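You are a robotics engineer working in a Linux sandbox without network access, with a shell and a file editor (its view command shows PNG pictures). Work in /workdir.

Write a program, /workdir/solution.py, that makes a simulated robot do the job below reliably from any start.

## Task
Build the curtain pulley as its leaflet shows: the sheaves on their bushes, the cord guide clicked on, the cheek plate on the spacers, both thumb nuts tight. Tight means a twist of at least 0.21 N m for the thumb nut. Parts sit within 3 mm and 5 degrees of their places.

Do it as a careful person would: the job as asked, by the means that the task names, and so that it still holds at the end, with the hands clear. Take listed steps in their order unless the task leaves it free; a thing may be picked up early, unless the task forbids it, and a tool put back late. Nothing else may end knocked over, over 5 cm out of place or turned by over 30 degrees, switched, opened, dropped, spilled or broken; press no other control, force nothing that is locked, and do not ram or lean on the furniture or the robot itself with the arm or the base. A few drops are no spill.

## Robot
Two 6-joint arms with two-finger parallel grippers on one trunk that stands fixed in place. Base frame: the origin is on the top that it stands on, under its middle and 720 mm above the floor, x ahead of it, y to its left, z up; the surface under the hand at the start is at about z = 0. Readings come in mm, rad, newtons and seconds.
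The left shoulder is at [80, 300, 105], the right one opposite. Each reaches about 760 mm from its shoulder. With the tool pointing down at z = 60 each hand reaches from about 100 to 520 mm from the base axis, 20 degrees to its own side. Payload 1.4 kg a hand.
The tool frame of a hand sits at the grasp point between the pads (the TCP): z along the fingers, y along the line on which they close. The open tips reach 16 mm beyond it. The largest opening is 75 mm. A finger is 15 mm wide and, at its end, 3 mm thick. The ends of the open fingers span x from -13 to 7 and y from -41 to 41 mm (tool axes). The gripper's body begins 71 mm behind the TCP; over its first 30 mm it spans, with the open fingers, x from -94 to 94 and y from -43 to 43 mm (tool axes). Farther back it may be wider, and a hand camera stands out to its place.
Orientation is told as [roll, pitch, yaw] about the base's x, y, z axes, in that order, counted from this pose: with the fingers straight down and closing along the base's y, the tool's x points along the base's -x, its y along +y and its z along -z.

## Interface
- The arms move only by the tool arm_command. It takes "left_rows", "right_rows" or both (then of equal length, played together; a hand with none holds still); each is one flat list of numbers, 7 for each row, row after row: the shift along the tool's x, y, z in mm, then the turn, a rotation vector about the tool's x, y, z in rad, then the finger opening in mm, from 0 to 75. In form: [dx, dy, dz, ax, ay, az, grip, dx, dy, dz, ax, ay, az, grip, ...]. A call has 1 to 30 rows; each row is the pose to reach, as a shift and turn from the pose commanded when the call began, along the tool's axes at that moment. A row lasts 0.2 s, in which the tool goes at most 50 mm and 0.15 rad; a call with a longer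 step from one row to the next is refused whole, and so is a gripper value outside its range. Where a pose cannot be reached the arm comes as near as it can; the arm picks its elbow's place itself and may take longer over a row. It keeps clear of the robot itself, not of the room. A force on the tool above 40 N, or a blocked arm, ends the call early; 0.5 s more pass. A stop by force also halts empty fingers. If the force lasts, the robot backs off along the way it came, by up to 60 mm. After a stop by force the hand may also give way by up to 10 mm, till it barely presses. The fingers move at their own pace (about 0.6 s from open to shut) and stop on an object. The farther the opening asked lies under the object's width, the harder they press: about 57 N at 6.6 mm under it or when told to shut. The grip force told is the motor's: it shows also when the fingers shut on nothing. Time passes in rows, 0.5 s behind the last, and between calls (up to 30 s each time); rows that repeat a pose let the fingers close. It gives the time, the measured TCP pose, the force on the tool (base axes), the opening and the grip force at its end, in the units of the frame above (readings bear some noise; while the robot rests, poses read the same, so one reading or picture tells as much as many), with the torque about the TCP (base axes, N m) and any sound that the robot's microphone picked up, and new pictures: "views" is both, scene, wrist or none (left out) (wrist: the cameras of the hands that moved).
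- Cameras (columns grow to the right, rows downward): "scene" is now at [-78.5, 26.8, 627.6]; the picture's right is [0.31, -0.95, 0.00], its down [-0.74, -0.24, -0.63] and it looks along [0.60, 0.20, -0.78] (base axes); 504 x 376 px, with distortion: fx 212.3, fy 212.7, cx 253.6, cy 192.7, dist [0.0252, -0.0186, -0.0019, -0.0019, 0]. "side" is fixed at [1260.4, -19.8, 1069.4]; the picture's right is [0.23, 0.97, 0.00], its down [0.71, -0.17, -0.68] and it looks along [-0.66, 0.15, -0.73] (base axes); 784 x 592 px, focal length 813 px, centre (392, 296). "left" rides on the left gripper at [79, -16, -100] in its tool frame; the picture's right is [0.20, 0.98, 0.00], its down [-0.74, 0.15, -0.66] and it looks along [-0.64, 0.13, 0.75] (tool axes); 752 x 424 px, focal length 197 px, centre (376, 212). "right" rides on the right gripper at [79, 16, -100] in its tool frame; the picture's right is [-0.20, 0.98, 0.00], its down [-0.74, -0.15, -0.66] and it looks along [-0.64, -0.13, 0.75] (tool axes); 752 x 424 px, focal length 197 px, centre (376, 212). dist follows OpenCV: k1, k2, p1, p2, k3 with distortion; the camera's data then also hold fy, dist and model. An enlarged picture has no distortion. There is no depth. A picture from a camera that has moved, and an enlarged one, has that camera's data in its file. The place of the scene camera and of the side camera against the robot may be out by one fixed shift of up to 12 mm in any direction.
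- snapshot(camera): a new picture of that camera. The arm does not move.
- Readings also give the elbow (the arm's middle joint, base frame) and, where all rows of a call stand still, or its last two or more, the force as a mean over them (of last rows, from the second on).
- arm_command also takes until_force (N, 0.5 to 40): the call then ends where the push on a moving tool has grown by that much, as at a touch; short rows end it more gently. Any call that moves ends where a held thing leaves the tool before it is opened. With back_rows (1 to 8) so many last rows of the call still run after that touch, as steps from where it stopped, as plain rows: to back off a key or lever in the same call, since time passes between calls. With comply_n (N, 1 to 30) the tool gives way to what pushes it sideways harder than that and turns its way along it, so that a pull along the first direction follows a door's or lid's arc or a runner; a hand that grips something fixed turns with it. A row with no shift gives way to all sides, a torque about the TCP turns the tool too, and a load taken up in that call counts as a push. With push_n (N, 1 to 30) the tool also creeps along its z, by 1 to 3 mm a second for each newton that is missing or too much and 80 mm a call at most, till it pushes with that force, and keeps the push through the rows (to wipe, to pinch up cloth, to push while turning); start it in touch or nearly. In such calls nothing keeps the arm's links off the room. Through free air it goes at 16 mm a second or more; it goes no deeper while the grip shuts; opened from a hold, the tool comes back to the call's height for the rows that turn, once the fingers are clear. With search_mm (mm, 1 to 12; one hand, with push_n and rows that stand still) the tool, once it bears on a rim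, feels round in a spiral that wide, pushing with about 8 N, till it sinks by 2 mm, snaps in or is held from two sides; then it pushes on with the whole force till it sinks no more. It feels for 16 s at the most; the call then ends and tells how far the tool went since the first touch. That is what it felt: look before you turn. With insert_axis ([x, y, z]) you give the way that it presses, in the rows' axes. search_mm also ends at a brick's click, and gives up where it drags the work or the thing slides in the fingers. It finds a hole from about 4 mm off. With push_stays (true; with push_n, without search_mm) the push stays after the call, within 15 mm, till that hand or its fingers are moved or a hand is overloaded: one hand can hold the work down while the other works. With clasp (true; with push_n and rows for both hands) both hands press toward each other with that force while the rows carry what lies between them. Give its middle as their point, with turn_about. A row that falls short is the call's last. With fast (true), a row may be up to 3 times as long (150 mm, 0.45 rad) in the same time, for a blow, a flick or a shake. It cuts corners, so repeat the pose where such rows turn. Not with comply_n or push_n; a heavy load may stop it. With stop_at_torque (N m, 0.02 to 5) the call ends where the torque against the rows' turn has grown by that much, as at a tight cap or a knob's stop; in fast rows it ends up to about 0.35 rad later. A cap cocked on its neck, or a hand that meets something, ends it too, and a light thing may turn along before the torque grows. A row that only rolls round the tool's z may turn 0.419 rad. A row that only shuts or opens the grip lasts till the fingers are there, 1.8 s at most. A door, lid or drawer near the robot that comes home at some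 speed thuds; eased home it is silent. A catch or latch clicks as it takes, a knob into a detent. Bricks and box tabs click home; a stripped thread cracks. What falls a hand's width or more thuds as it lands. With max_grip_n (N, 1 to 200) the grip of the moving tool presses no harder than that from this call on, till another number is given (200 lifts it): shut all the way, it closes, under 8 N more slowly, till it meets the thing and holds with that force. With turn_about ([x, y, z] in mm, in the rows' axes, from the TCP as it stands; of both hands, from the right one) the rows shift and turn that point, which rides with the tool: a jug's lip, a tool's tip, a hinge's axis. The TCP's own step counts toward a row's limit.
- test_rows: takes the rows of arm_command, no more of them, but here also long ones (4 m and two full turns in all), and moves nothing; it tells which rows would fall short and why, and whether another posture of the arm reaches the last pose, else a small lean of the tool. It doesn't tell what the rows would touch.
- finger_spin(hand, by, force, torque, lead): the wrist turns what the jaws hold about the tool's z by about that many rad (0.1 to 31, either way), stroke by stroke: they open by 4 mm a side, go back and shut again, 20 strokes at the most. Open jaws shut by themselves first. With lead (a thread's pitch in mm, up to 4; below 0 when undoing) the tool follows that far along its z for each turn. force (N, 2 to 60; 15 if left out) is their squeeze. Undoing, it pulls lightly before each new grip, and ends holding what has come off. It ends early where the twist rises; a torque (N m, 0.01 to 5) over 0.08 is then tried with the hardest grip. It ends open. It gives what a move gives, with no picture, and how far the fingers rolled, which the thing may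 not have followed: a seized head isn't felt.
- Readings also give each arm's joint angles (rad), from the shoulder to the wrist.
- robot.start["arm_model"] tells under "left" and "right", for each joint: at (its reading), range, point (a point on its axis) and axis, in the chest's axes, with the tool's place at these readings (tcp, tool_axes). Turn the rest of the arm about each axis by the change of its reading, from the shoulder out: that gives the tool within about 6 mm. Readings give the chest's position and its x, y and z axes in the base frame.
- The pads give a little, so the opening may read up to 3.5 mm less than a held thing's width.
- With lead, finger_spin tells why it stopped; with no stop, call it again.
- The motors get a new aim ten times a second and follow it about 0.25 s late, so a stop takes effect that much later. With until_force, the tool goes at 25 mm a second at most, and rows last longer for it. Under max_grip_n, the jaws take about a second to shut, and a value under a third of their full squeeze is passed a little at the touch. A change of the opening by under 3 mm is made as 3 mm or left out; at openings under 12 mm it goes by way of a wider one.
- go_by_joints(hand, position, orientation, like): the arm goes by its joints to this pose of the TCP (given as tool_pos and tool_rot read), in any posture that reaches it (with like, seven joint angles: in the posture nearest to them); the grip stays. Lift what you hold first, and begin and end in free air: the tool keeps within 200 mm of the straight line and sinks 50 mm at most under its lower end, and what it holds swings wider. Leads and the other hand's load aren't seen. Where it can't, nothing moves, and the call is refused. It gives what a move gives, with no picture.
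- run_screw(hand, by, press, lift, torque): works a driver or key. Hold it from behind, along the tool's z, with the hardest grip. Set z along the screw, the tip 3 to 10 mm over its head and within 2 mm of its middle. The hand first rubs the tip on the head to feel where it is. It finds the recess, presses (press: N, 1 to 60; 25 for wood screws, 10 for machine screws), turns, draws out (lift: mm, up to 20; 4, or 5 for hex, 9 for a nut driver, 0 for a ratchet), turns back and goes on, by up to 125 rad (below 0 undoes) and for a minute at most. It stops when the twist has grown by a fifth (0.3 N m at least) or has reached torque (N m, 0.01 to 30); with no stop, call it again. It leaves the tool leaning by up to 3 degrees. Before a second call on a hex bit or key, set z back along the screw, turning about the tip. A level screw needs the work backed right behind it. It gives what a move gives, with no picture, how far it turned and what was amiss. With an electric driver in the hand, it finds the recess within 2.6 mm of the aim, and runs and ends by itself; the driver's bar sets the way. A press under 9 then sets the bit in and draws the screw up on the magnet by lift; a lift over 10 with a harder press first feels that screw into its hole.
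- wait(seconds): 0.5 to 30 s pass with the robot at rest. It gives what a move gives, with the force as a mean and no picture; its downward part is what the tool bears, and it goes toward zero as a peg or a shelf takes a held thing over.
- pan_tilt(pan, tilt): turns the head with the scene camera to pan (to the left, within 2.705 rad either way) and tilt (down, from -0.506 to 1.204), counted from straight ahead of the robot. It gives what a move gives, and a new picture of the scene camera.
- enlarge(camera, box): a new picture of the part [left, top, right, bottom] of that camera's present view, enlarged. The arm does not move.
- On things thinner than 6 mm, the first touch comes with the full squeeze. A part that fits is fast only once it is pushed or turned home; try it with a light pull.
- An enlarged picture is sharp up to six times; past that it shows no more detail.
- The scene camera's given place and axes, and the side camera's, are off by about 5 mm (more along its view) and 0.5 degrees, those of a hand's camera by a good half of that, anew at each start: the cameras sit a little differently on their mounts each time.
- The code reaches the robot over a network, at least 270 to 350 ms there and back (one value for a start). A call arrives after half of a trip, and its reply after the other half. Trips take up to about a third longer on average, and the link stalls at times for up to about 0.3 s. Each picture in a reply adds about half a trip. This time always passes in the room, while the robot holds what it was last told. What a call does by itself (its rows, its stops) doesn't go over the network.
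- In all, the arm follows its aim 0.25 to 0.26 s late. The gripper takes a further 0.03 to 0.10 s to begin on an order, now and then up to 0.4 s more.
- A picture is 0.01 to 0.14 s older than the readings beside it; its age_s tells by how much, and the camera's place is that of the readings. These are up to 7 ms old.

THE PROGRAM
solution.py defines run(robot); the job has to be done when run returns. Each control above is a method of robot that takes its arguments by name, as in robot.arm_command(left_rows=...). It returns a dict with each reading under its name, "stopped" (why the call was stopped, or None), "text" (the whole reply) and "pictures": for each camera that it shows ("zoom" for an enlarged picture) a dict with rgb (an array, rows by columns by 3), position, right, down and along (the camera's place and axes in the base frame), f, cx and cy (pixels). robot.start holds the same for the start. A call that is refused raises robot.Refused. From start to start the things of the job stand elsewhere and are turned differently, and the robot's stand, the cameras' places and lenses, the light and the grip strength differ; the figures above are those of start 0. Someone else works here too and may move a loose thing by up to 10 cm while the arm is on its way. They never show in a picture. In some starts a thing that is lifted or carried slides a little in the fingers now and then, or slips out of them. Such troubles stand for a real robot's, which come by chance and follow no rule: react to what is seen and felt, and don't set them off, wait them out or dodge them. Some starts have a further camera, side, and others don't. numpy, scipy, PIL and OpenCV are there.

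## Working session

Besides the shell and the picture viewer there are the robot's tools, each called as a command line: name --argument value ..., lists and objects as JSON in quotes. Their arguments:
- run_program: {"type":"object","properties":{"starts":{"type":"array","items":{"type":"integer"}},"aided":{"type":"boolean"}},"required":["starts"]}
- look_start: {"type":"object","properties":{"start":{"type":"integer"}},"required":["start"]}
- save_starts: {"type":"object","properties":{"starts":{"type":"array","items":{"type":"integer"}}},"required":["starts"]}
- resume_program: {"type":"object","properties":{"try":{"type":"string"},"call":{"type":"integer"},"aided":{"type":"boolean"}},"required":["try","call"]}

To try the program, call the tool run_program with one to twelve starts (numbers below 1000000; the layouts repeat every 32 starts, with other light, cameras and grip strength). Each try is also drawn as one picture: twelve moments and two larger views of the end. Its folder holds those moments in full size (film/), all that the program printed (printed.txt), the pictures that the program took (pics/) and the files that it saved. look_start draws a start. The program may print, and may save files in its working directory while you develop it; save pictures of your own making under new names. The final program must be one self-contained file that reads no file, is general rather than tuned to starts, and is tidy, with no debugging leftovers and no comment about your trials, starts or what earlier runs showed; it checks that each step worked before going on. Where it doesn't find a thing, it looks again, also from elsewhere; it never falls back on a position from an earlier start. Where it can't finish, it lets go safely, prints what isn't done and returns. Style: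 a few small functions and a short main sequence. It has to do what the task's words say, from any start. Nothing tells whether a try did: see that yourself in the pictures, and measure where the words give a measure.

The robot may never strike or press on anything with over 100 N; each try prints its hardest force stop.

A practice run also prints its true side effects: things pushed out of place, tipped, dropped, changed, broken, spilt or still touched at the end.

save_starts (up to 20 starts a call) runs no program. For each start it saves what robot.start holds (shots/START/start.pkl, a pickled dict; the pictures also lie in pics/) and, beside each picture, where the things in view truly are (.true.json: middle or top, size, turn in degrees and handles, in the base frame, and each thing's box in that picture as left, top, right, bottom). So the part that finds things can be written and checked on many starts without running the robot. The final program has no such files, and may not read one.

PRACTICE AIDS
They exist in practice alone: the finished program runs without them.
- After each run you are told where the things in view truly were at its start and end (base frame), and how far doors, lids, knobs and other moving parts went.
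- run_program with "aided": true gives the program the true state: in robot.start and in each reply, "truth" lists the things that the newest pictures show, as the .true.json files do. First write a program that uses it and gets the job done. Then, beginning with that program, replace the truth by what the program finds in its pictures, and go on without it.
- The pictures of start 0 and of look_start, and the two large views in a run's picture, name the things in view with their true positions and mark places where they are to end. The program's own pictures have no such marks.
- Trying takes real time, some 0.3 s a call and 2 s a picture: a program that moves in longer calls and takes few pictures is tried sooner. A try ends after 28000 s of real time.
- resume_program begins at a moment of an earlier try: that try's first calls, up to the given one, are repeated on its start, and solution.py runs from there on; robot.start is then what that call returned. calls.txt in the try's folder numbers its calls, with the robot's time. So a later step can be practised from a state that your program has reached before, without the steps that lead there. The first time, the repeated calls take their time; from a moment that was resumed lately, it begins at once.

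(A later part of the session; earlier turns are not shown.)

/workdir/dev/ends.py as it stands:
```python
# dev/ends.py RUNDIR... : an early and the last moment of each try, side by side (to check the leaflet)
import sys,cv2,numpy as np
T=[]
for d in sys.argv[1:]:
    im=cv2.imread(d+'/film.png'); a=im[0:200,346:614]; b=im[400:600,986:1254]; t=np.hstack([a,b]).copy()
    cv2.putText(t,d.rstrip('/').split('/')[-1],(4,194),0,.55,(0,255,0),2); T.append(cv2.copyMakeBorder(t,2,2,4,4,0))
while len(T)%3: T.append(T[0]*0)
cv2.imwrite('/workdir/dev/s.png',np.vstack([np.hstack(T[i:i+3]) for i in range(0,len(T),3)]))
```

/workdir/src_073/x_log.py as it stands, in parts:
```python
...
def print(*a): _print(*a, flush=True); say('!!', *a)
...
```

run_program --starts '[287,512,513,514,516,517,519,520,522,523,526,528]'

```text
start 287: the program ran to its end; ended at 2083 s after 1089 calls; force stops 0; side effects: none; picture: runs/073_start287/film.png
truly, at the start (base frame, mm): bronze bush middle [135.0, -42.0, 12.0], turned 19.0 degrees; red sheave wheel middle [78.0, 49.0, 9.0], turned 139.0 degrees; spacer sleeve middle [446.0, 250.0, 12.0], turned -29.0 degrees; bronze bush middle [42.0, -117.0, 12.0], turned -3.0 degrees; white sheave wheel middle [232.0, 217.0, 9.0], turned -142.0 degrees; spacer sleeve middle [305.0, 310.0, 12.0], turned -161.0 degrees; cheek plate middle [585.0, 226.0, 19.0], turned -145.0 degrees; thumb nut middle [679.0, 149.0, 9.0], turned -154.0 degrees; thumb nut middle [262.0, -98.0, 9.0], turned 100.0 degrees; cord guide middle [173.0, -156.0, 9.0], turned -137.0 degrees; batten rest middle [585.0, 226.0, 8.0], turned -145.0 degrees; pulley frame middle [303.0, 78.0, 29.0], turned -135.0 degrees; curtain pulley leaflet middle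 [522.0, -68.0, 133.0], turned -137.0 degrees; pinspot leaflet middle [761.0, -379.0, 133.0], turned 45.0 degrees
truly, at the end (base frame, mm): bronze bush middle [333.0, 107.0, 20.0], turned 48.0 degrees; red sheave wheel middle [334.0, 107.0, 20.0], turned -148.0 degrees; spacer sleeve middle [239.0, 13.0, 20.0], turned -120.0 degrees; bronze bush middle [275.0, 49.0, 20.0], turned -50.0 degrees; white sheave wheel middle [275.0, 49.0, 20.0], turned -144.0 degrees; spacer sleeve middle [369.0, 143.0, 20.0], turned -135.0 degrees; cheek plate middle [304.0, 78.0, 35.0], turned -135.0 degrees; thumb nut middle [239.0, 13.0, 47.0], turned 172.0 degrees; thumb nut middle [369.0, 143.0, 47.0], turned 115.0 degrees; cord guide middle [266.0, 115.0, 19.0], turned 45.0 degrees
Trouble: the thumb nut did not go on.
The pulley is built.

start 512: the program ran to its end; ended at 1929 s after 1055 calls; force stops 0; side effects: none; picture: runs/073_start512/film.png
truly, at the start (base frame, mm): bronze bush middle [317.0, -125.0, 12.0], turned -137.0 degrees; red sheave wheel middle [146.0, 244.0, 9.0], turned -88.0 degrees; spacer sleeve middle [230.0, 284.0, 12.0], turned -103.0 degrees; bronze bush middle [274.0, 15.0, 12.0], turned -52.0 degrees; white sheave wheel middle [560.0, 341.0, 9.0], turned 157.0 degrees; spacer sleeve middle [519.0, 101.0, 12.0], turned -141.0 degrees; cheek plate middle [664.0, 252.0, 19.0], turned -137.0 degrees; thumb nut middle [416.0, 346.0, 9.0], turned -106.0 degrees; thumb nut middle [193.0, 42.0, 9.0], turned 94.0 degrees; cord guide middle [149.0, -48.0, 9.0], turned -129.0 degrees; pulley frame middle [374.0, 149.0, 29.0], turned -135.0 degrees; batten rest middle [664.0, 252.0, 8.0], turned -137.0 degrees; curtain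 pulley leaflet middle [650.0, 9.0, 133.0], turned -139.0 degrees; pinspot leaflet middle [832.0, -309.0, 133.0], turned 45.0 degrees
truly, at the end (base frame, mm): bronze bush middle [403.0, 178.0, 20.0], turned -90.0 degrees; red sheave wheel middle [403.0, 177.0, 21.0], turned -73.0 degrees; spacer sleeve middle [439.0, 214.0, 20.0], turned -103.0 degrees; bronze bush middle [346.0, 120.0, 20.0], turned 167.0 degrees; white sheave wheel middle [346.0, 119.0, 20.0], turned 141.0 degrees; spacer sleeve middle [310.0, 84.0, 20.0], turned -81.0 degrees; cheek plate middle [375.0, 148.0, 35.0], turned -135.0 degrees; thumb nut middle [440.0, 214.0, 47.0], turned -140.0 degrees; thumb nut middle [310.0, 84.0, 47.0], turned 100.0 degrees; cord guide middle [337.0, 186.0, 19.0], turned 45.0 degrees
Trouble: the left arm was stopped: stopped in row 4 (left hand): the held thing left the tool; the commanded pose is now the measured one.
Trouble: the hand does not come to rest at the red sheave.
The pulley is built.

start 513: the program ran to its end; ended at 1531 s after 844 calls; force stops 0; side effects: none; picture: runs/073_start513/film.png
truly, at the start (base frame, mm): bronze bush middle [400.0, -181.0, 12.0], turned -150.0 degrees; red sheave wheel middle [491.0, -238.0, 9.0], turned -179.0 degrees; spacer sleeve middle [252.0, 368.0, 12.0], turned 77.0 degrees; bronze bush middle [208.0, -73.0, 12.0], turned -90.0 degrees; white sheave wheel middle [329.0, 215.0, 9.0], turned -19.0 degrees; spacer sleeve middle [256.0, 43.0, 12.0], turned 79.0 degrees; cheek plate middle [473.0, 244.0, 19.0], turned -71.0 degrees; thumb nut middle [311.0, 296.0, 9.0], turned 111.0 degrees; thumb nut middle [496.0, -115.0, 9.0], turned 20.0 degrees; cord guide middle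 [246.0, -288.0, 9.0], turned 141.0 degrees; batten rest middle [473.0, 244.0, 8.0], turned -71.0 degrees; pulley frame middle [359.0, -30.0, 29.0], turned -90.0 degrees; curtain pulley leaflet middle [640.0, 9.0, 133.0], turned -90.0 degrees
truly, at the end (base frame, mm): bronze bush middle [360.0, -71.0, 20.0], turned -118.0 degrees; red sheave wheel middle [360.0, 11.0, 21.0], turned -134.0 degrees; spacer sleeve middle [359.0, -122.0, 20.0], turned -25.0 degrees; bronze bush middle [359.0, 11.0, 20.0], turned -77.0 degrees; white sheave wheel middle [360.0, -72.0, 20.0], turned -51.0 degrees; spacer sleeve middle [360.0, 63.0, 20.0], turned 49.0 degrees; cheek plate middle [359.0, -31.0, 35.0], turned -90.0 degrees; thumb nut middle [360.0, 62.0, 47.0], turned 55.0 degrees; thumb nut middle [359.0, -122.0, 47.0], turned 16.0 degrees; cord guide middle [306.0, -30.0, 19.0], turned -91.0 degrees
The pulley is built.

start 514: the program ran to its end; ended at 1483 s after 805 calls; force stops 0; side effects: none; picture: runs/073_start514/film.png
truly, at the start (base frame, mm): bronze bush middle [206.0, -57.0, 12.0], turned 141.0 degrees; red sheave wheel middle [399.0, -13.0, 9.0], turned -154.0 degrees; spacer sleeve middle [540.0, 270.0, 12.0], turned -171.0 degrees; bronze bush middle [262.0, -13.0, 12.0], turned -125.0 degrees; white sheave wheel middle [214.0, 233.0, 9.0], turned 9.0 degrees; spacer sleeve middle [359.0, 339.0, 12.0], turned -115.0 degrees; cheek plate middle [619.0, 223.0, 19.0], turned -150.0 degrees; thumb nut middle [477.0, 216.0, 9.0], turned -137.0 degrees; thumb nut middle [155.0, -152.0, 9.0], turned -141.0 degrees; cord guide middle [495.0, 81.0, 9.0], turned 36.0 degrees; pulley frame middle [339.0, 114.0, 29.0],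 turned -135.0 degrees; batten rest middle [619.0, 223.0, 8.0], turned -150.0 degrees; curtain pulley leaflet middle [560.0, -87.0, 133.0], turned -130.0 degrees
truly, at the end (base frame, mm): bronze bush middle [368.0, 142.0, 20.0], turned 168.0 degrees; red sheave wheel middle [368.0, 142.0, 21.0], turned -109.0 degrees; spacer sleeve middle [274.0, 48.0, 20.0], turned 70.0 degrees; bronze bush middle [310.0, 84.0, 20.0], turned -77.0 degrees; white sheave wheel middle [310.0, 84.0, 20.0], turned 9.0 degrees; spacer sleeve middle [404.0, 178.0, 20.0], turned -119.0 degrees; cheek plate middle [339.0, 112.0, 35.0], turned -135.0 degrees; thumb nut middle [404.0, 178.0, 47.0], turned -169.0 degrees; thumb nut middle [274.0, 48.0, 47.0], turned -123.0 degrees; cord guide middle [302.0, 151.0, 19.0], turned 45.0 degrees
The pulley is built.

start 516: the program ran to its end; ended at 1578 s after 857 calls; force stops 0; side effects: none; picture: runs/073_start516/film.png
truly, at the start (base frame, mm): bronze bush middle [395.0, -325.0, 12.0], turned -75.0 degrees; red sheave wheel middle [185.0, -210.0, 9.0], turned -150.0 degrees; spacer sleeve middle [247.0, 287.0, 12.0], turned -53.0 degrees; bronze bush middle [377.0, -210.0, 12.0], turned 35.0 degrees; white sheave wheel middle [125.0, -62.0, 9.0], turned -38.0 degrees; spacer sleeve middle [412.0, 235.0, 12.0], turned 157.0 degrees; cheek plate middle [500.0, 259.0, 19.0], turned -95.0 degrees; thumb nut middle [287.0, 343.0, 9.0], turned 172.0 degrees; thumb nut middle [492.0, -257.0, 9.0], turned -146.0 degrees; cord guide middle [499.0, -130.0, 9.0], turned 103.0 degrees; batten rest middle [500.0, 259.0, 8.0], turned -95.0 degrees; pulley frame middle [359.0, -30.0, 29.0], turned -90.0 degrees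; curtain pulley leaflet middle [647.0, -132.0, 133.0], turned -91.0 degrees
truly, at the end (base frame, mm): bronze bush middle [359.0, -70.0, 20.0], turned -59.0 degrees; red sheave wheel middle [360.0, 11.0, 20.0], turned -121.0 degrees; spacer sleeve middle [360.0, -121.0, 20.0], turned -155.0 degrees; bronze bush middle [360.0, 11.0, 20.0], turned 63.0 degrees; white sheave wheel middle [359.0, -70.0, 20.0], turned -39.0 degrees; spacer sleeve middle [359.0, 62.0, 20.0], turned 97.0 degrees; cheek plate middle [359.0, -31.0, 35.0], turned -90.0 degrees; thumb nut middle [359.0, 62.0, 47.0], turned 105.0 degrees; thumb nut middle [360.0, -122.0, 47.0], turned -134.0 degrees; cord guide middle [307.0, -30.0, 19.0], turned -90.0 degrees
The pulley is built.

start 517: the program ran to its end; ended at 1816 s after 983 calls; force stops 0; side effects: none; picture: runs/073_start517/film.png
truly, at the start (base frame, mm): bronze bush middle [232.0, -125.0, 12.0], turned 180.0 degrees; red sheave wheel middle [237.0, -268.0, 9.0], turned 8.0 degrees; spacer sleeve middle [409.0, 175.0, 12.0], turned 154.0 degrees; bronze bush middle [524.0, -19.0, 12.0], turned -91.0 degrees; white sheave wheel middle [195.0, 213.0, 9.0], turned -8.0 degrees; spacer sleeve middle [332.0, 127.0, 12.0], turned 156.0 degrees; cheek plate middle [520.0, 215.0, 19.0], turned -94.0 degrees; thumb nut middle [483.0, 72.0, 9.0], turned 93.0 degrees; thumb nut middle [475.0, -250.0, 9.0], turned 6.0 degrees; cord guide middle [501.0, -124.0, 9.0], turned -53.0 degrees; batten rest middle [520.0, 215.0, 8.0], turned -94.0 degrees; pulley frame middle [359.0, -30.0, 29.0], turned -90.0 degrees; curtain pulley leaflet middle [669.0, 11.0, 133.0], turned -89.0 degrees
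truly, at the end (base frame, mm): bronze bush middle [360.0, 11.0, 20.0], turned -172.0 degrees; red sheave wheel middle [359.0, 10.0, 20.0], turned 71.0 degrees; spacer sleeve middle [360.0, -122.0, 20.0], turned 90.0 degrees; bronze bush middle [360.0, -71.0, 20.0], turned -89.0 degrees; white sheave wheel middle [361.0, -70.0, 20.0], turned -36.0 degrees; spacer sleeve middle [360.0, 62.0, 20.0], turned 112.0 degrees; cheek plate middle [359.0, -30.0, 35.0], turned -90.0 degrees; thumb nut middle [360.0, 62.0, 47.0], turned 59.0 degrees; thumb nut middle [360.0, -122.0, 47.0], turned 16.0 degrees; cord guide middle [307.0, -30.0, 19.0], turned -90.0 degrees
The pulley is built.

start 519: the program ran to its end; ended at 1633 s after 862 calls; force stops 0; side effects: none; picture: runs/073_start519/film.png
truly, at the start (base frame, mm): bronze bush middle [240.0, 45.0, 12.0], turned -153.0 degrees; red sheave wheel middle [323.0, -307.0, 9.0], turned -112.0 degrees; spacer sleeve middle [169.0, 106.0, 12.0], turned -179.0 degrees; bronze bush middle [381.0, -217.0, 12.0], turned 6.0 degrees; white sheave wheel middle [344.0, 150.0, 9.0], turned -179.0 degrees; spacer sleeve middle [303.0, 375.0, 12.0], turned 157.0 degrees; cheek plate middle [460.0, 217.0, 19.0], turned -90.0 degrees; thumb nut middle [335.0, 301.0, 9.0], turned -163.0 degrees; thumb nut middle [441.0, -343.0, 9.0], turned -12.0 degrees; cord guide middle [156.0, -25.0, 9.0], turned 26.0 degrees; batten rest middle [460.0, 217.0, 8.0], turned -90.0 degrees; pulley frame middle [359.0, -30.0, 29.0], turned -90.0 degrees; curtain pulley leaflet middle [632.0, -57.0, 133.0], turned -99.0 degrees
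truly, at the end (base frame, mm): bronze bush middle [360.0, -71.0, 20.0], turned 174.0 degrees; red sheave wheel middle [360.0, 11.0, 21.0], turned -68.0 degrees; spacer sleeve middle [359.0, 62.0, 20.0], turned 166.0 degrees; white sheave wheel middle [360.0, -72.0, 21.0], turned 164.0 degrees; spacer sleeve middle [359.0, -121.0, 20.0], turned 61.0 degrees; cheek plate middle [359.0, -31.0, 35.0], turned -90.0 degrees; thumb nut middle [360.0, -122.0, 47.0], turned -152.0 degrees; thumb nut middle [360.0, 62.0, 47.0], turned 28.0 degrees; cord guide middle [307.0, -30.0, 19.0], turned 90.0 degrees
Trouble: the left arm was stopped: stopped in row 1 (left hand): the held thing left the tool; the commanded pose is now the measured one.
The pulley is built.

start 520: the program ran to its end; ended at 1675 s after 910 calls; force stops 0; side effects: none; picture: runs/073_start520/film.png
truly, at the start (base frame, mm): bronze bush middle [308.0, -341.0, 12.0], turned 18.0 degrees; red sheave wheel middle [157.0, -142.0, 9.0], turned 144.0 degrees; spacer sleeve middle [474.0, 44.0, 12.0], turned -55.0 degrees; bronze bush middle [495.0, -17.0, 12.0], turned -50.0 degrees; white sheave wheel middle [252.0, 283.0, 9.0], turned 29.0 degrees; spacer sleeve middle [119.0, 195.0, 12.0], turned -24.0 degrees; cheek plate middle [447.0, 274.0, 19.0], turned -83.0 degrees; thumb nut middle [457.0, 121.0, 9.0], turned -97.0 degrees; thumb nut middle [383.0, -268.0, 9.0], turned -103.0 degrees; cord guide middle [410.0, -370.0, 9.0], turned -28.0 degrees; batten rest middle [447.0, 274.0, 8.0], turned -83.0 degrees; pulley frame middle [359.0, -30.0, 29.0], turned -90.0 degrees; curtain pulley leaflet middle [663.0, -29.0, 133.0], turned -93.0 degrees
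truly, at the end (base frame, mm): bronze bush middle [360.0, 11.0, 20.0], turned 79.0 degrees; red sheave wheel middle [361.0, 10.0, 21.0], turned 172.0 degrees; spacer sleeve middle [360.0, 62.0, 20.0], turned -100.0 degrees; bronze bush middle [360.0, -71.0, 20.0], turned -33.0 degrees; white sheave wheel middle [361.0, -72.0, 21.0], turned -48.0 degrees; spacer sleeve middle [360.0, -122.0, 20.0], turned -45.0 degrees; cheek plate middle [359.0, -31.0, 35.0], turned -90.0 degrees; thumb nut middle [360.0, 62.0, 47.0], turned -104.0 degrees; thumb nut middle [360.0, -122.0, 47.0], turned -89.0 degrees; cord guide middle [307.0, -30.0, 19.0], turned 90.0 degrees
The pulley is built.

start 522: the program ran to its end; ended at 1687 s after 894 calls; force stops 0; side effects: none; picture: runs/073_start522/film.png
truly, at the start (base frame, mm): bronze bush middle [546.0, -213.0, 12.0], turned -76.0 degrees; red sheave wheel middle [309.0, -154.0, 9.0], turned 159.0 degrees; spacer sleeve middle [197.0, 150.0, 12.0], turned -99.0 degrees; bronze bush middle [240.0, -111.0, 12.0], turned -2.0 degrees; white sheave wheel middle [185.0, 16.0, 9.0], turned 67.0 degrees; spacer sleeve middle [379.0, 273.0, 12.0], turned 64.0 degrees; cheek plate middle [474.0, 331.0, 19.0], turned -89.0 degrees; thumb nut middle [279.0, 315.0, 9.0], turned -103.0 degrees; thumb nut middle [242.0, -237.0, 9.0], turned 47.0 degrees; cord guide middle [476.0, -21.0, 9.0], turned -74.0 degrees; batten rest middle [474.0, 331.0, 8.0], turned -89.0 degrees; pulley frame middle [359.0, 70.0, 29.0], turned -90.0 degrees; curtain pulley leaflet middle [634.0, 73.0, 133.0], turned -94.0 degrees
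truly, at the end (base frame, mm): bronze bush middle [360.0, 29.0, 20.0], turned -46.0 degrees; red sheave wheel middle [361.0, 112.0, 20.0], turned 174.0 degrees; spacer sleeve middle [360.0, 163.0, 20.0], turned -142.0 degrees; bronze bush middle [360.0, 111.0, 20.0], turned 44.0 degrees; white sheave wheel middle [360.0, 29.0, 20.0], turned 52.0 degrees; spacer sleeve middle [360.0, -22.0, 20.0], turned -12.0 degrees; cheek plate middle [360.0, 71.0, 35.0], turned 90.0 degrees; thumb nut middle [360.0, 162.0, 47.0], turned -150.0 degrees; thumb nut middle [360.0, -22.0, 47.0], turned 84.0 degrees; cord guide middle [307.0, 70.0, 19.0], turned -90.0 degrees
The pulley is built.

start 523: the program ran to its end; ended at 1609 s after 863 calls; force stops 0; side effects: none; picture: runs/073_start523/film.png
truly, at the start (base frame, mm): bronze bush middle [240.0, -271.0, 12.0], turned -169.0 degrees; red sheave wheel middle [332.0, -373.0, 9.0], turned 25.0 degrees; spacer sleeve middle [313.0, 193.0, 12.0], turned -54.0 degrees; bronze bush middle [448.0, -267.0, 12.0], turned 30.0 degrees; white sheave wheel middle [173.0, -5.0, 9.0], turned -38.0 degrees; spacer sleeve middle [185.0, 405.0, 12.0], turned 146.0 degrees; cheek plate middle [330.0, 335.0, 19.0], turned -80.0 degrees; thumb nut middle [227.0, 236.0, 9.0], turned -135.0 degrees; thumb nut middle [326.0, -195.0, 9.0], turned -141.0 degrees; cord guide middle [73.0, -95.0, 9.0], turned 120.0 degrees; batten rest middle [330.0, 335.0, 8.0], turned -80.0 degrees; pulley frame middle [309.0, 20.0, 29.0], turned -90.0 degrees; curtain pulley leaflet middle [570.0, 12.0, 133.0], turned -86.0 degrees
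truly, at the end (base frame, mm): bronze bush middle [310.0, -21.0, 20.0], turned -111.0 degrees; red sheave wheel middle [310.0, 62.0, 21.0], turned 104.0 degrees; spacer sleeve middle [310.0, -72.0, 20.0], turned -68.0 degrees; bronze bush middle [310.0, 61.0, 20.0], turned 93.0 degrees; white sheave wheel middle [310.0, -20.0, 20.0], turned -54.0 degrees; spacer sleeve middle [309.0, 112.0, 20.0], turned -18.0 degrees; cheek plate middle [309.0, 19.0, 35.0], turned -90.0 degrees; thumb nut middle [309.0, 112.0, 47.0], turned -178.0 degrees; thumb nut middle [309.0, -72.0, 47.0], turned -140.0 degrees; cord guide middle [256.0, 20.0, 19.0], turned 89.0 degrees
Trouble: the right arm was stopped: stopped in row 8 (right hand): the held thing left the tool; the commanded pose is now the measured one.
Trouble: the left arm was stopped: stopped in row 9 (left hand): the held thing left the tool; the commanded pose is now the measured one.
The pulley is built.

start 526: the program ran to its end; ended at 1811 s after 955 calls; force stops 0; side effects: none; picture: runs/073_start526/film.png
truly, at the start (base frame, mm): bronze bush middle [295.0, -419.0, 12.0], turned 65.0 degrees; red sheave wheel middle [290.0, 78.0, 9.0], turned 11.0 degrees; spacer sleeve middle [227.0, 177.0, 12.0], turned 100.0 degrees; bronze bush middle [462.0, -221.0, 12.0], turned -49.0 degrees; white sheave wheel middle [356.0, 280.0, 9.0], turned 143.0 degrees; spacer sleeve middle [298.0, 161.0, 12.0], turned -116.0 degrees; cheek plate middle [460.0, 130.0, 19.0], turned -90.0 degrees; thumb nut middle [366.0, 59.0, 9.0], turned 103.0 degrees; thumb nut middle [168.0, -213.0, 9.0], turned -32.0 degrees; cord guide middle [219.0, -330.0, 9.0], turned -170.0 degrees; pulley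 frame middle [359.0, -130.0, 29.0], turned -90.0 degrees; batten rest middle [460.0, 130.0, 8.0], turned -90.0 degrees; curtain pulley leaflet middle [626.0, -193.0, 133.0], turned -99.0 degrees
truly, at the end (base frame, mm): bronze bush middle [360.0, -90.0, 20.0], turned 127.0 degrees; red sheave wheel middle [360.0, -90.0, 21.0], turned -5.0 degrees; spacer sleeve middle [359.0, -222.0, 20.0], turned 95.0 degrees; bronze bush middle [360.0, -171.0, 20.0], turned -53.0 degrees; white sheave wheel middle [359.0, -171.0, 20.0], turned 36.0 degrees; spacer sleeve middle [360.0, -38.0, 20.0], turned -158.0 degrees; cheek plate middle [361.0, -131.0, 35.0], turned -90.0 degrees; thumb nut middle [360.0, -38.0, 47.0], turned 72.0 degrees; thumb nut middle [360.0, -222.0, 47.0], turned -21.0 degrees; cord guide middle [307.0, -130.0, 19.0], turned -90.0 degrees
The pulley is built.

start 528: the program ran to its end; ended at 1624 s after 838 calls; force stops 0; side effects: none; picture: runs/073_start528/film.png
truly, at the start (base frame, mm): bronze bush middle [411.0, 296.0, 12.0], turned -161.0 degrees; red sheave wheel middle [284.0, -82.0, 9.0], turned -111.0 degrees; spacer sleeve middle [459.0, 79.0, 12.0], turned -14.0 degrees; bronze bush middle [215.0, -174.0, 12.0], turned -38.0 degrees; white sheave wheel middle [158.0, 114.0, 9.0], turned 10.0 degrees; spacer sleeve middle [320.0, 263.0, 12.0], turned -20.0 degrees; cheek plate middle [586.0, 247.0, 19.0], turned -138.0 degrees; thumb nut middle [422.0, 28.0, 9.0], turned 73.0 degrees; thumb nut middle [199.0, -108.0, 9.0], turned -108.0 degrees; cord guide middle [57.0, 71.0, 9.0], turned 127.0 degrees; pulley frame middle [339.0, 114.0, 29.0], turned -135.0 degrees; batten rest middle [586.0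, 247.0, 8.0], turned -138.0 degrees; curtain pulley leaflet middle [517.0, -149.0, 133.0], turned -133.0 degrees; pinspot leaflet middle [796.0, -344.0, 133.0], turned 45.0 degrees
truly, at the end (base frame, mm): bronze bush middle [368.0, 142.0, 20.0], turned 136.0 degrees; red sheave wheel middle [368.0, 142.0, 21.0], turned -51.0 degrees; spacer sleeve middle [274.0, 48.0, 20.0], turned -104.0 degrees; bronze bush middle [310.0, 84.0, 20.0], turned -6.0 degrees; white sheave wheel middle [309.0, 84.0, 20.0], turned 55.0 degrees; spacer sleeve middle [405.0, 179.0, 20.0], turned 54.0 degrees; cheek plate middle [339.0, 114.0, 35.0], turned -135.0 degrees; thumb nut middle [404.0, 178.0, 47.0], turned 46.0 degrees; thumb nut middle [274.0, 48.0, 47.0], turned -119.0 degrees; cord guide middle [302.0, 151.0, 19.0], turned 45.0 degrees
Trouble: the cord guide is not seen in the hand.
The pulley is built.
```

```bash
cd /workdir; dev/ts.sh runs/073_start* | cut -c1-900; for d in runs/073_start*; do echo $(basename $d) $(grep "mount 6" $d/trace.txt | awk '{print $4}') snaps $(grep -c "snap" $d/trace.txt); done; python3 dev/ends.py runs/073_start*
```

```text
073_start287: <survey> l1 58 44 35 25 W 0 S-0.4 |114bus r3t10 60 42 36 22 W -0 S-0.6 |154red r6 <set_down> l4 59 30 23 21 21 21 24 24 18 W 16 13 10 9 5 1 1 S0.7 |249whi l4 56 32 24 17 W 17 14 12 9 5 2 2 1 S0.8 |306spa l1 67 61 52 43 W 31 0 S0.6 |340spa l1 68 60 52 53 45 W 31 1 1 S0.9 |382gui r2 <set_down> l1 58 24 17 5 W 0 0 -0 -0 -0 0 0 0 -0 -0 0 <put_aside> <set_down> l1 <set_down> l1 59 23 18 8 W 2 1 1 1 1 {heard: snap} -0 S0.4 |551pla l5t28 42 35 28 29 20 W 1 S0.6 |593nut l4t10 38 30 22 12 W 9 S9.4 S8.0 S7.8 S6.8 S6.2 S5.6 S5.1 S4.2 S3.9 S2.9 S2.6 S2.0 S1.3(T0.16) S0.5(T0.53) |764nut l19t53 35 30 23 20 20 20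 20 22 24 20 20 20 20 20 24 23 20 20 20 20 !!Trouble: the thumb nut did not go on. <survey> <put_aside> <set_down> l5t28 ?thu343:0.67 <set_down> ?thu344:0.65 l3 36 30 23 14 W 9 S9.9 S8.6 S7.8 S7.4 S6.8 S6.2 S5.5 S5.1 S4.5 S3.7 S3.3 S2.3 S1.9 S1.3(T0.43) !!The pulley is built. END1
073_start512: <survey> l1 STOP(nd): the held thing left the tool; the comman) !!Trouble: the left arm was stopped: stopped in row 4 (left hand): the held thing left the tool; the commanded p <survey> l2t10 59 42 33 26 W 1 0 S0.1 |171bus l10t42 <set_down> l1 60 42 36 26 W 0 S-0.8 |225red l8 {left hand out of reach, approa} {left hand out of reach, approa} {left hand out of reach, approa} {left hand out of reach, approa} {left hand out of reach, approa} {left hand out of reach, approa} {left hand out of reach, approa} {left hand out of reach, approa} {left hand out of reach, approa} {left hand out of reach, approa} !!Trouble: the hand does not come to rest at the red sheave. <survey> l4t20 <set_down> l4 55 31 24 25 17 W 17 15 13 11 8 5 3 2 1 S1.1 |345whi l4t10 56 31 24 21 17 W 17 15 11 7 2 0 S0.6 |405spa l2 66 60 52 44 W 3 0 S1.2 |439spa l3t10 64 60 53 53 40 W 0 S1.4 |482gui r2t10 <set_dow
073_start513: <survey> l1t10 l1t10 60 43 35 35 26 W 3 -1 S-0.7 |124bus r1t10 60 44 36 31 21 W -1 S-0.6 |166red r4t10 56 30 23 16 W 16 15 11 8 5 3 2 1 1 S0.8 |223whi l5t20 60 28 23 16 W 16 14 12 8 5 2 1 0 S0.6 |280spa l2t10 70 59 54 42 W 0 S0.5 |310spa l5t20 64 57 54 51 36 W 32 25 15 3 0 S0.5 |360gui r1 <set_down> r1t10 59 25 16 17 9 W 1 1 0 0 {heard: snap} -0 S-1.0 |436pla l2t10 43 37 26 30 19 W 5 -0 S-0.6 |478nut l4t10 36 30 25 23 21 21 10 W 8 S8.9 S8.9 S7.4 S6.3 S6.5 S5.3 S4.8 S4.4 S3.5 S3.0 S2.8 S1.5 S1.1 S0.3(T0.64) |660nut r4t10 39 30 22 12 W 8 S9.1 S8.5 S7.7 S7.0 S6.7 S6.0 S5.5 S4.8 S3.8 S3.1 S2.5 S1.9 S2.1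 S1.0(T0.40) !!The pulley is built. END844
073_start514: <survey> l1 l1 60 43 35 25 W 0 S-0.3 |111bus l1 62 42 34 26 W -0 S-0.3 |143red l4t10 59 30 24 20 20 15 W 15 13 9 5 2 1 S0.6 |196whi l4 57 31 24 16 W 17 14 12 10 8 6 3 2 1 0 S0.4 |251spa l1 67 60 54 40 W 30 0 S0.5 |284spa l2t10 69 60 52 40 W 1 S0.3 |316gui l2t10 <set_down> l1 57 24 18 7 W 1 1 1 1 {heard: snap} -0 S-1.4 |387pla l6t28 40 35 29 18 W 0 S0.6 |422nut l3 37 31 23 21 21 20 8 W 8 S8.6 S8.8 S7.7 S7.3 S6.6 S6.1 S5.2 S4.4 S4.2 S3.5 S3.0 S1.9 S1.3 S1.0(T0.46) |598nut l4t10 39 29 24 22 22 22 22 23 23 24 12 W 10 8 S9.1 S8.5 S9.6 S7.3 S6.7 S5.8 S5.4 S4.4 S4.1 S3.6 S3.0 S2.1 S1.2 S1.0(T0.43) !!The pulley is built. {right hand out of reach, appro} END805
073_start516: <survey> r1t10 59 42 36 22 W 0 S-0.2 |119bus r1 59 43 35 22 W 0 S-0.2 |154red r4t10 ?red83:0.19 l4t10 52 30 23 20 20 20 24 24 16 W 16 14 10 6 3 1 0 S0.5 |237whi r4 57 30 25 21 21 17 W 19 14 12 10 8 3 0 S0.3 |301spa l2t10 68 60 52 41 W 0 S0.7 |333spa l3t20 67 58 55 42 W 40 28 20 12 3 0 S-0.8 |382gui r3 <set_down> r1 59 24 17 7 W 1 1 0 0 -0 {heard: snap} ?fra209:0.65 -1 S-0.0 |462pla l2t10 43 38 30 30 16 W 0 S-0.5 |500nut l4t10 38 29 22 10 W 8 S8.8 S8.8 S7.3 S7.2 S6.1 S5.8 S4.9 S4.5 S4.1 S3.0 S2.3 S1.5 S1.4 S0.4(T0.46) |675nut r4t10 38 29 23 23 14 W 8 S9.3 S8.7 S8.3 S7.0 S6.5 S5.6 S5.4 S4.4 S3.8 S3.5 S2.8 S2.1 S1.6 S0.7(T0.47) !!The pulley is built. END857
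073_start517: <survey> r1t10 61 41 34 25 W 1 S-0.2 |117bus r3t20 62 41 36 23 W -1 S-0.8 |160red r4t10 55 29 25 21 21 21 25 24 24 21 21 21 21 26 25 25 17 W 17 14 12 9 7 5 4 2 2 2 1 1 S0.5 |267whi r5t20 58 31 24 20 16 W 16 13 10 7 5 3 1 0 S0.3 |324spa l2t10 72 59 52 41 W 0 S0.5 |360spa l3t20 66 64 54 36 W 35 24 14 4 1 S-0.6 |407gui r2 <set_down> r1 59 25 18 6 W 0 -0 -0 -0 ?fra232:0.58 -0 ?fra236:0.59 -0 -0 0 -0 -0 -0 <put_aside> <set_down> r1 <set_down> r0 57 25 17 7 W 1 1 0 {heard: snap} -1 S-0.5 |572pla l3t10 42 35 29 26 17 W 0 S-0.4 |613nut l4t10 42 30 21 25 21 12 W 8 S10.0 S8.3 S7.8 S6.7 S6.4 S5.4 S4.7 S4.3 S3.8 S3.5 S2.2 S1.7 S1.0 S0.6(T0.44) |806nut r3 37 30 23 23 12 W 8 S9.7 S8.4 S7.7 S7.4 S6.3 S5.8 S5.0 S4.6 S4.3 S3.3 S2.7 S2.2 S1.8 S1.0(T0.48) !!The pulley is built. END983
073_start519: <survey> r1t10 58 45 35 36 26 W 1 -0 S-0.6 |124bus r1 62 42 35 35 28 W 1 -1 S-0.6 |167red r4t10 55 32 24 24 17 W 17 15 12 9 6 4 2 1 1 S0.6 |228whi l5t20 55 28 26 17 W 16 13 12 8 5 3 2 1 S0.8 |287spa l2t10 69 60 54 50 40 W 0 S0.5 |322spa l3t20 65 62 52 54 37 W 36 25 15 1 1 S-0.5 |370gui r2 <set_down> r0 57 24 18 7 W 1 0 0 {heard: snap} -1 S-0.8 |437pla l2t10 44 35 28 17 W -0 S-0.7 |472nut l4t10 STOP(nd): the held thing left the tool; the comman) !!Trouble: the left arm was stopped: stopped in row 1 (left hand): the held thing left the tool; the commanded p <survey> r4t10 37 32 21 8 W 8 S8.7 S8.9 S7.8 S7.1 S6.5 S5.9 S5.4 S4.7 S4.1 S3.5 S2.5 S2.2 S1.3 S0.8(T0.51) |683nut l7t20 36 28 25 13 W 11 8 S8.9 S8.9 S7.8 S7.4 S6.6 S5.7 S5.3 S4.9 S4.3 S3.1 S2.9 S2.2 S1.1 S0.7(T0.46) !!The pulley is built. END862
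073_start520: <survey> r1t10 59 43 35 31 32 32 17 W -0 S-0.4 |117bus r3t20 62 42 36 24 W -0 S-0.8 |145red l4t10 57 31 23 20 20 16 W 18 12 10 8 6 2 1 S0.6 |202whi l6t20 56 30 24 17 W 17 15 12 10 9 5 2 1 S0.9 |255spa l3t20 69 61 52 40 W 0 S0.5 |289spa l2t10 <set_down> r1 68 60 54 43 W 31 0 S0.5 |347gui r1 <set_down> r1 60 24 17 16 7 W 0 -0 -0 -0 -0 ?fra199:0.59 -0 -0 -0 -0 -0 -0 <put_aside> <set_down> r1 <set_down> r1 58 24 17 5 W 2 1 1 0 0 ?fra235:0.57 0 {heard: snap} -0 S-0.5 |527pla l3t10 42 36 30 20 W 2 0 S-0.3 |565nut l4t10 35 30 24 21 21 12 W 8 S9.0 S8.7 S7.2 S7.1 S6.6 S5.9 S4.7 S4.3 S3.6 S2.9 S2.3 S1.7 S1.2 S0.4(T0.42) |737nut r3 38 30 23 10 W 8 S9.6 S8.8 S7.8 S7.0 S6.4 S5.7 S5.1 S4.7 S4.3 S3.2 S3.0 S1.8 S1.4 S1.0(T0.42) !!The pulley is built. END910
073_start522: <survey> l1t10 60 41 35 24 W 0 S-0.7 |116bus r3t10 57 41 35 25 W -0 S-1.0 |160red r5t20 56 30 24 16 W 16 15 12 10 7 4 2 1 0 S0.5 |215whi r4t10 60 30 24 17 W 18 17 14 11 7 2 1 S0.9 |264spa l1 69 60 54 42 W 0 S0.9 |295spa l2t10 68 62 52 43 W 1 S0.4 |329gui l4t20 <set_down> r1t10 57 23 17 10 W 3 0 -0 0 0 -0 ?fra192:0.57 0 2 1 0 0 0 <put_aside> <set_down> r1 <set_down> l1 60 24 17 17 7 W 1 1 0 -0 {heard: snap} ?fra228:0.56 -1 S-2.1 |505pla l1 41 37 29 29 19 W -0 S-0.3 |545nut l3 35 30 22 16 W 8 S8.3 S8.2 S7.8 S7.0 S6.4 S5.5 S5.1 S4.4 S3.6 S2.9 S2.3 S2.1 S0.9 S0.6(T0.41) |724nut r4t10 ?thu287:0.18 r4t10 36 30 23 21 8 W 8 S8.5 S8.6 S8.0 S7.3 S6.7 S6.0 S5.8 S5.2 S4.2 S3.7 S3.0 S2.3 S1.6 S0.2(T0.47) !!The pulley is built. {right hand out of reach, appro} END894
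073_start523: <survey> r1t10 57 42 36 35 23 W -0 S-0.5 |119bus r1t10 56 41 36 31 25 W 1 S-0.6 |155red r4t10 57 29 24 24 17 W 17 14 13 10 8 6 4 2 1 1 S0.7 |218whi l4 56 30 25 23 16 W 16 13 11 7 3 1 0 S0.3 |276spa l2 66 60 53 41 W 0 S1.0 |307spa l2t10 64 59 53 44 W 3 1 S0.8 |341gui r6t20 <set_down> STOP(and): the held thing left the tool; the comma) !!Trouble: the right arm was stopped: stopped in row 8 (right hand): the held thing left the tool; the commanded <survey> l1t10 STOP(nd): the held thing left the tool; the comman) !!Trouble: the left arm was stopped: stopped in row 9 (left hand): the held thing left the tool; the commanded p <survey> r2 <set_down> r1t10 57 24 18 18 5 W 2 1 1 1 1 {heard: snap} -0 S0.2 |493pla l4t20 41 36 30 18 W 0 S0.1 |530nut l4 39 29 24 12 W 8 S8.7 S8.8 S7.2 S6.6 S6.6 S5.3 S4.8 S4.3 S3.5 S2.9 S2.2 S1.8 S1.7 S0.5(T0.46) |704nut r4t10 37 30 22 12 W 9 S9.0 S8.7 S
073_start526: <survey> r1 58 41 34 26 W 1 S-0.5 |112bus r1 57 42 34 31 31 31 19 W 0 S-0.5 |153red r4t10 56 31 24 17 W 17 14 12 8 4 2 1 1 S0.8 |209whi l0 <set_down> r4 58 31 25 17 W 17 15 13 11 8 5 2 1 0 S0.6 |291spa l3t20 68 60 53 39 W 31 -0 S1.2 |329spa r3t20 70 60 53 42 W 30 0 S0.4 |364gui r3t10 <set_down> r1 ?cor180:0.35 r1 60 24 18 8 W 0 -0 -0 -0 -0 ?fra202:0.62 -0 -0 -0 -0 -0 -0 <put_aside> <set_down> r1 <set_down> r1 58 24 18 16 8 W 1 1 1 1 0 {heard: snap} -1 S-0.8 |530pla l5t28 43 35 30 26 27 26 26 32 30 13 W 3 0 S0.7 |592nut r4t10 40 30 24 21 21 13 W 10 8 S8.9 S8.5 S7.5 S6.8 S6.5 S5.7 S5.1 S4.8 S3.5 S3.5 S2.4 S1.9 S1.2 S0.7(T0.50) |773nut r4 36 31 22 14 W 8 S8.7 S8.0 S7.2 S6.8 S5.7 S5.2 S4.8 S4.2 S3.4 S3.1 S2.2 S2.1 S1.1 S0.5(T0.47) !!The pulley is built. END955
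073_start528: <survey> l1 60 42 34 26 W -0 S-0.2 |112bus r1t10 54 44 35 23 W -1 S-0.4 |146red l4t10 56 31 24 17 W 15 12 10 7 6 3 2 1 S0.8 |205whi l4 56 30 24 21 17 W 17 16 13 10 7 4 2 1 1 S0.7 |261spa l2 67 62 51 50 40 W -0 S0.4 |295spa l2t10 67 61 53 39 W 0 S0.6 |325gui l20t35 <set_down> l1 STOP(nd): the held thing left the tool; the comman) ?cor172:0.19 ?cor173:0.25 !!Trouble: the cord guide is not seen in the hand. <survey> l1 58 25 17 5 W 1 1 1 0 0 {heard: snap} -1 S-1.6 |443pla l6t28 39 36 29 18 W 0 S-0.1 |482nut l4t10 38 28 23 23 13 W 8 S9.4 S8.5 S7.8 S6.8 S6.1 S5.5 S5.2 S5.1 S3.7 S3.2 S2.7 S2.1 S1.4 S0.8(T0.43) |652nut r4t10 39 29 23 21 21 11 W 8 S8.3 S8.4 S8.0 S7.4 S6.5 S6.4 S5.8 S4.3 S4.4 S3.8 S3.2 S2.0 S0.6 S0.8(T0.42) !!The pulley is built. END838
073_start287 0.84 0.83 snaps 1
073_start512 0.85 0.84 snaps 1
073_start513 0.87 0.86 snaps 1
073_start514 0.85 0.85 snaps 1
073_start516 0.85 0.77 snaps 1
073_start517 0.83 0.88 snaps 1
073_start519 0.86 0.84 snaps 1
073_start520 0.83 0.84 snaps 1
073_start522 0.85 0.86 snaps 1
073_start523 0.84 0.83 snaps 1
073_start526 0.85 0.82 snaps 1
073_start528 0.83 0.82 snaps 1
```

View /workdir/dev/s.png

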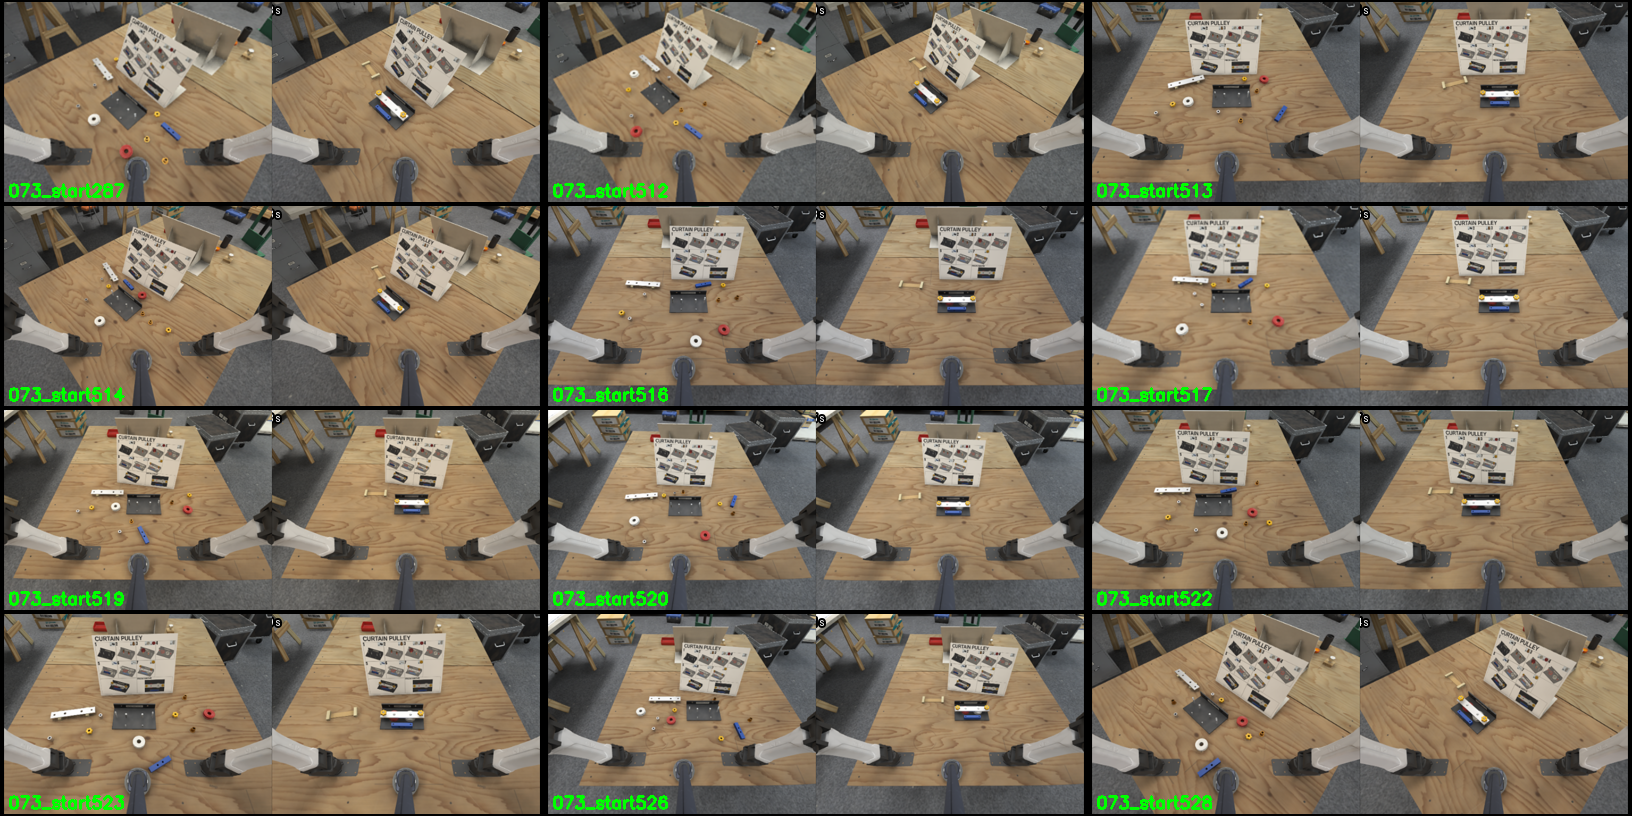

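```bash
cd /workdir; cat > dev/t_tq2.py <<'EOF'
import sys,re
import numpy as np
for d in sys.argv[1:]:
    nuts=[]
    for l in open(d+'/trace.txt'):
        w=l.split()
        if len(w)>1 and w[1]=='tighten' and '->' not in l: nuts.append([[],[]])
        elif len(w)>1 and w[1]=='twisted': nuts[-1][0].append(float(w[3]))
        elif len(w)>1 and w[1]=='push' and nuts and ' F 3 ' in l.replace('3.0 ','3 '): nuts[-1][1].append(float(re.findall(r'-?\d+\.?\d*',l.split(' T ')[1])[2]))
    print(d[-8:],*['free med %.2f max %.2f | last %s;'%(np.median(n[:-1]),max(n[:-2]),p[-5:]) for n,p in nuts if len(n)>2])
EOF
python3 dev/t_tq2.py runs/073_start* runs/072_start*; grep -n "twisted" -B6 runs/073_start513/trace.txt | tail -22 | cut -c1-200
```

```text
start287 free med 0.06 max 0.12 | last [0.0, 0.02, -0.07, -0.05, -0.01]; free med 0.07 max 0.10 | last [0.02, 0.08, 0.2, 0.26, 0.43];
start512 free med 0.07 max 0.09 | last [0.23, 0.37, 0.52, -0.03, -0.04]; free med 0.06 max 0.09 | last [0.09, 0.13, 0.26, 0.33, 0.59];
start513 free med 0.05 max 0.11 | last [0.06, 0.07, 0.11, 0.38, 0.64]; free med 0.06 max 0.08 | last [0.08, 0.08, 0.09, 0.13, 0.4];
start514 free med 0.07 max 0.09 | last [0.37, 0.46, 0.02, 0.0, 0.01]; free med 0.04 max 0.09 | last [0.07, 0.17, 0.26, 0.27, 0.43];
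start516 free med 0.06 max 0.12 | last [0.05, 0.08, 0.1, 0.15, 0.46]; free med 0.06 max 0.09 | last [0.04, 0.08, 0.12, 0.31, 0.47];
start517 free med 0.04 max 0.05 | last [0.06, 0.06, 0.18, 0.37, 0.44]; free med 0.05 max 0.08 | last [0.05, 0.06, 0.12, 0.19, 0.48];
start519 free med 0.04 max 0.07 | last [-0.02, 0.05, 0.23, 0.31, 0.51]; free med 0.04 max 0.08 | last [0.03, 0.04, 0.08, 0.34, 0.46];
start520 free med 0.06 max 0.11 | last [0.09, 0.08, 0.02, 0.11, 0.42]; free med 0.05 max 0.09 | last [0.03, 0.06, 0.11, 0.22, 0.42];
start522 free med 0.07 max 0.10 | last [0.06, 0.11, 0.33, 0.41, 0.0]; free med 0.06 max 0.09 | last [0.05, 0.08, 0.14, 0.34, 0.47];
start523 free med 0.07 max 0.10 | last [0.03, 0.06, 0.07, 0.11, 0.46]; free med 0.07 max 0.08 | last [0.08, 0.08, 0.15, 0.3, 0.45];
start526 free med 0.05 max 0.09 | last [0.01, 0.12, 0.28, 0.31, 0.5]; free med 0.06 max 0.10 | last [0.05, 0.06, 0.14, 0.14, 0.47];
start528 free med 0.07 max 0.10 | last [0.07, 0.13, 0.43, -0.03, 0.0]; free med 0.06 max 0.09 | last [0.07, 0.08, 0.22, 0.31, 0.42];
start153 free med 0.04 max 0.06 | last [0.08, 0.08, 0.26, 0.37, 0.58]; free med 0.05 max 0.09 | last [0.06, 0.09, 0.3, 0.35, 0.55];
start255 free med 0.03 max 0.06 | last [0.05, 0.06, 0.03, 0.24, 0.4]; free med 0.06 max 0.11 | last [0.06, 0.08, 0.14, 0.27, 0.41];
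start287
start387 free med 0.06 max 0.14 | last [0.09, 0.01, 0.09, 0.14, 0.45]; free med 0.05 max 0.09 | last [0.04, 0.12, 0.19, 0.27, 0.45];
start393 free med 0.05 max 0.08 | last [0.06, 0.1, 0.29, 0.37, 0.5]; free med 0.04 max 0.08 | last [0.03, 0.19, 0.22, 0.38, 0.54];
start419 free med 0.06 max 0.12 | last [0.05, 0.09, 0.11, 0.14, 0.45]; free med 0.05 max 0.09 | last [0.05, 0.19, 0.29, 0.39, 0.55];
start425 free med 0.04 max 0.10 | last [0.0, 0.09, 0.12, 0.29, 0.51]; free med 0.07 max 0.10 | last [0.06, 0.02, 0.03, 0.18, 0.4];
start451 free med 0.06 max 0.12 | last [0.02, 0.06, 0.2, 0.33, 0.45]; free med 0.06 max 0.08 | last [0.02, 0.06, 0.11, 0.28, 0.45];
start483 free med 0.07 max 0.11 | last [0.18, 0.24, 0.55, 0.05, 0.0]; free med 0.05 max 0.09 | last [0.04, 0.03, 0.12, 0.13, 0.45];
_start65 free med 0.04 max 0.07 | last [0.38, 0.39, 0.47, -0.01, -0.03]; free med 0.06 max 0.08 | last [0.1, 0.09, 0.23, 0.28, 0.52];
_start66 free med 0.06 max 0.09 | last [-0.02, 0.1, 0.24, 0.34, 0.42]; free med 0.06 max 0.11 | last [0.08, 0.11, 0.09, 0.37, 0.63];
_start68 free med 0.08 max 0.09 | last [0.05, 0.08, 0.19, 0.31, 0.42]; free med 0.04 max 0.10 | last [0.03, 0.03, 0.13, 0.28, 0.47];
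852-1465.7    push [ 365.7 -118.4   58.4] off [ 1.4 -1.3 -0.4] [-0.1 -0.3  1. ] F 3 [-1.7 -0.7  1.5] T [ 0.13 -0.21  0.09]
853-1466.9    push [ 365.8 -117.9   58.4] off [ 0.7 -0.9 -0.4] [-0.2 -0.4  0.9] F 3 [2.4 0.1 3.3] T [-0.07  0.1   0.08]
854-1468.1    push [ 366.1 -117.5   58.4] off [ 0.7 -1.5 -0.7] [-0.4 -0.2  1.2] F 3 [-1.8 -0.7  1.5] T [ 0.2  -0.37  0.06]
855-1469.4    push [ 366.4 -117.1   58.4] off [ 0.9 -2.4 -0.6] [-0.5 -0.4  0.8] F 3 [1.9 0.7 2.4] T [-0.01 -0.2   0.03]
856-1470.8    push [ 366.8 -116.8   58.4] off [ 0.6 -2.  -0.8] [-0.6 -0.3  0.6] F 3 [-1.2 -1.9  1.4] T [-0.11  0.19  0.05]
857:1470.8   twisted 24 0.05
--
871-1491.9    push [ 366.4 -120.8   58.8] off [-0.5  0.7 -1.1] [-0.4 -0.   0.8] F 3 [-1.  -1.3  2.4] T [ 0.3  -0.03  0.07]
872-1493.2    push [ 366.4 -120.3   58.8] off [-0.5  0.3 -0.9] [-0.3 -0.1  0.7] F 3 [-0.7  0.9  1.1] T [ 0.02 -0.15  0.06]
873-1494.4    push [ 366.5 -119.8   58.8] off [-0.5 -0.  -1.4] [-0.3 -0.2  0.5] F 3 [-3.3 -0.7  0.2] T [ 0.14 -0.23  0.03]
874-1495.6    push [ 366.8 -119.3   58.8] off [-0.4  0.4 -1.5] [-0.3  0.2  0.8] F 3 [-0.9 -1.5  0.9] T [ 0.23 -0.31  0.08]
875-1497.0    push [ 367.1 -118.9   58.8] off [-1.   1.  -1.6] [-0.4 -0.   0.5] F 3 [ 0.7 -1.3  3.7] T [-0.02  0.11  0.08]
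876-1498.3    push [ 367.5 -118.6   58.8] off [-0.6  0.4 -1.4] [-0.1  0.   0.3] F 3 [4.9 1.1 2.4] T [-0.21  0.23  0.09]
877:1498.3   twisted 24 0.09
--
881-1506.6    fit thumb nut [311] 0.79 [ 0.07  0.02  0.06  0.14 -0.1  -0.05]
882-1506.6   seated [1.  0.2 1. ] tilt [-0.2 -0.6]
883-1510.2    move [ 368.9 -121.3   57.3] off [-0.3  0.3  0.2] [ 0.1  0.1 -0. ] F [-1.3 -1.5 -1.6] gap 42.2
884-1511.7    grip 29.3 52.8
885-1512.9    push [ 368.4 -121.5   57.3] off [-0.5 -0.  -0.7] [-0.7  0.1  1.5] F 3 [-0.8 -1.7  1.8] T [0.04 0.32 0.13]
886-1514.2    push [ 367.9 -121.5   57.3] off [-0.2 -0.5 -0.5] [-0.7  0.1  2.9] F 3 [3.1 1.6 3.2] T [-0.12  0.18  0.4 ]
887:1514.2   twisted 4 0.40
```

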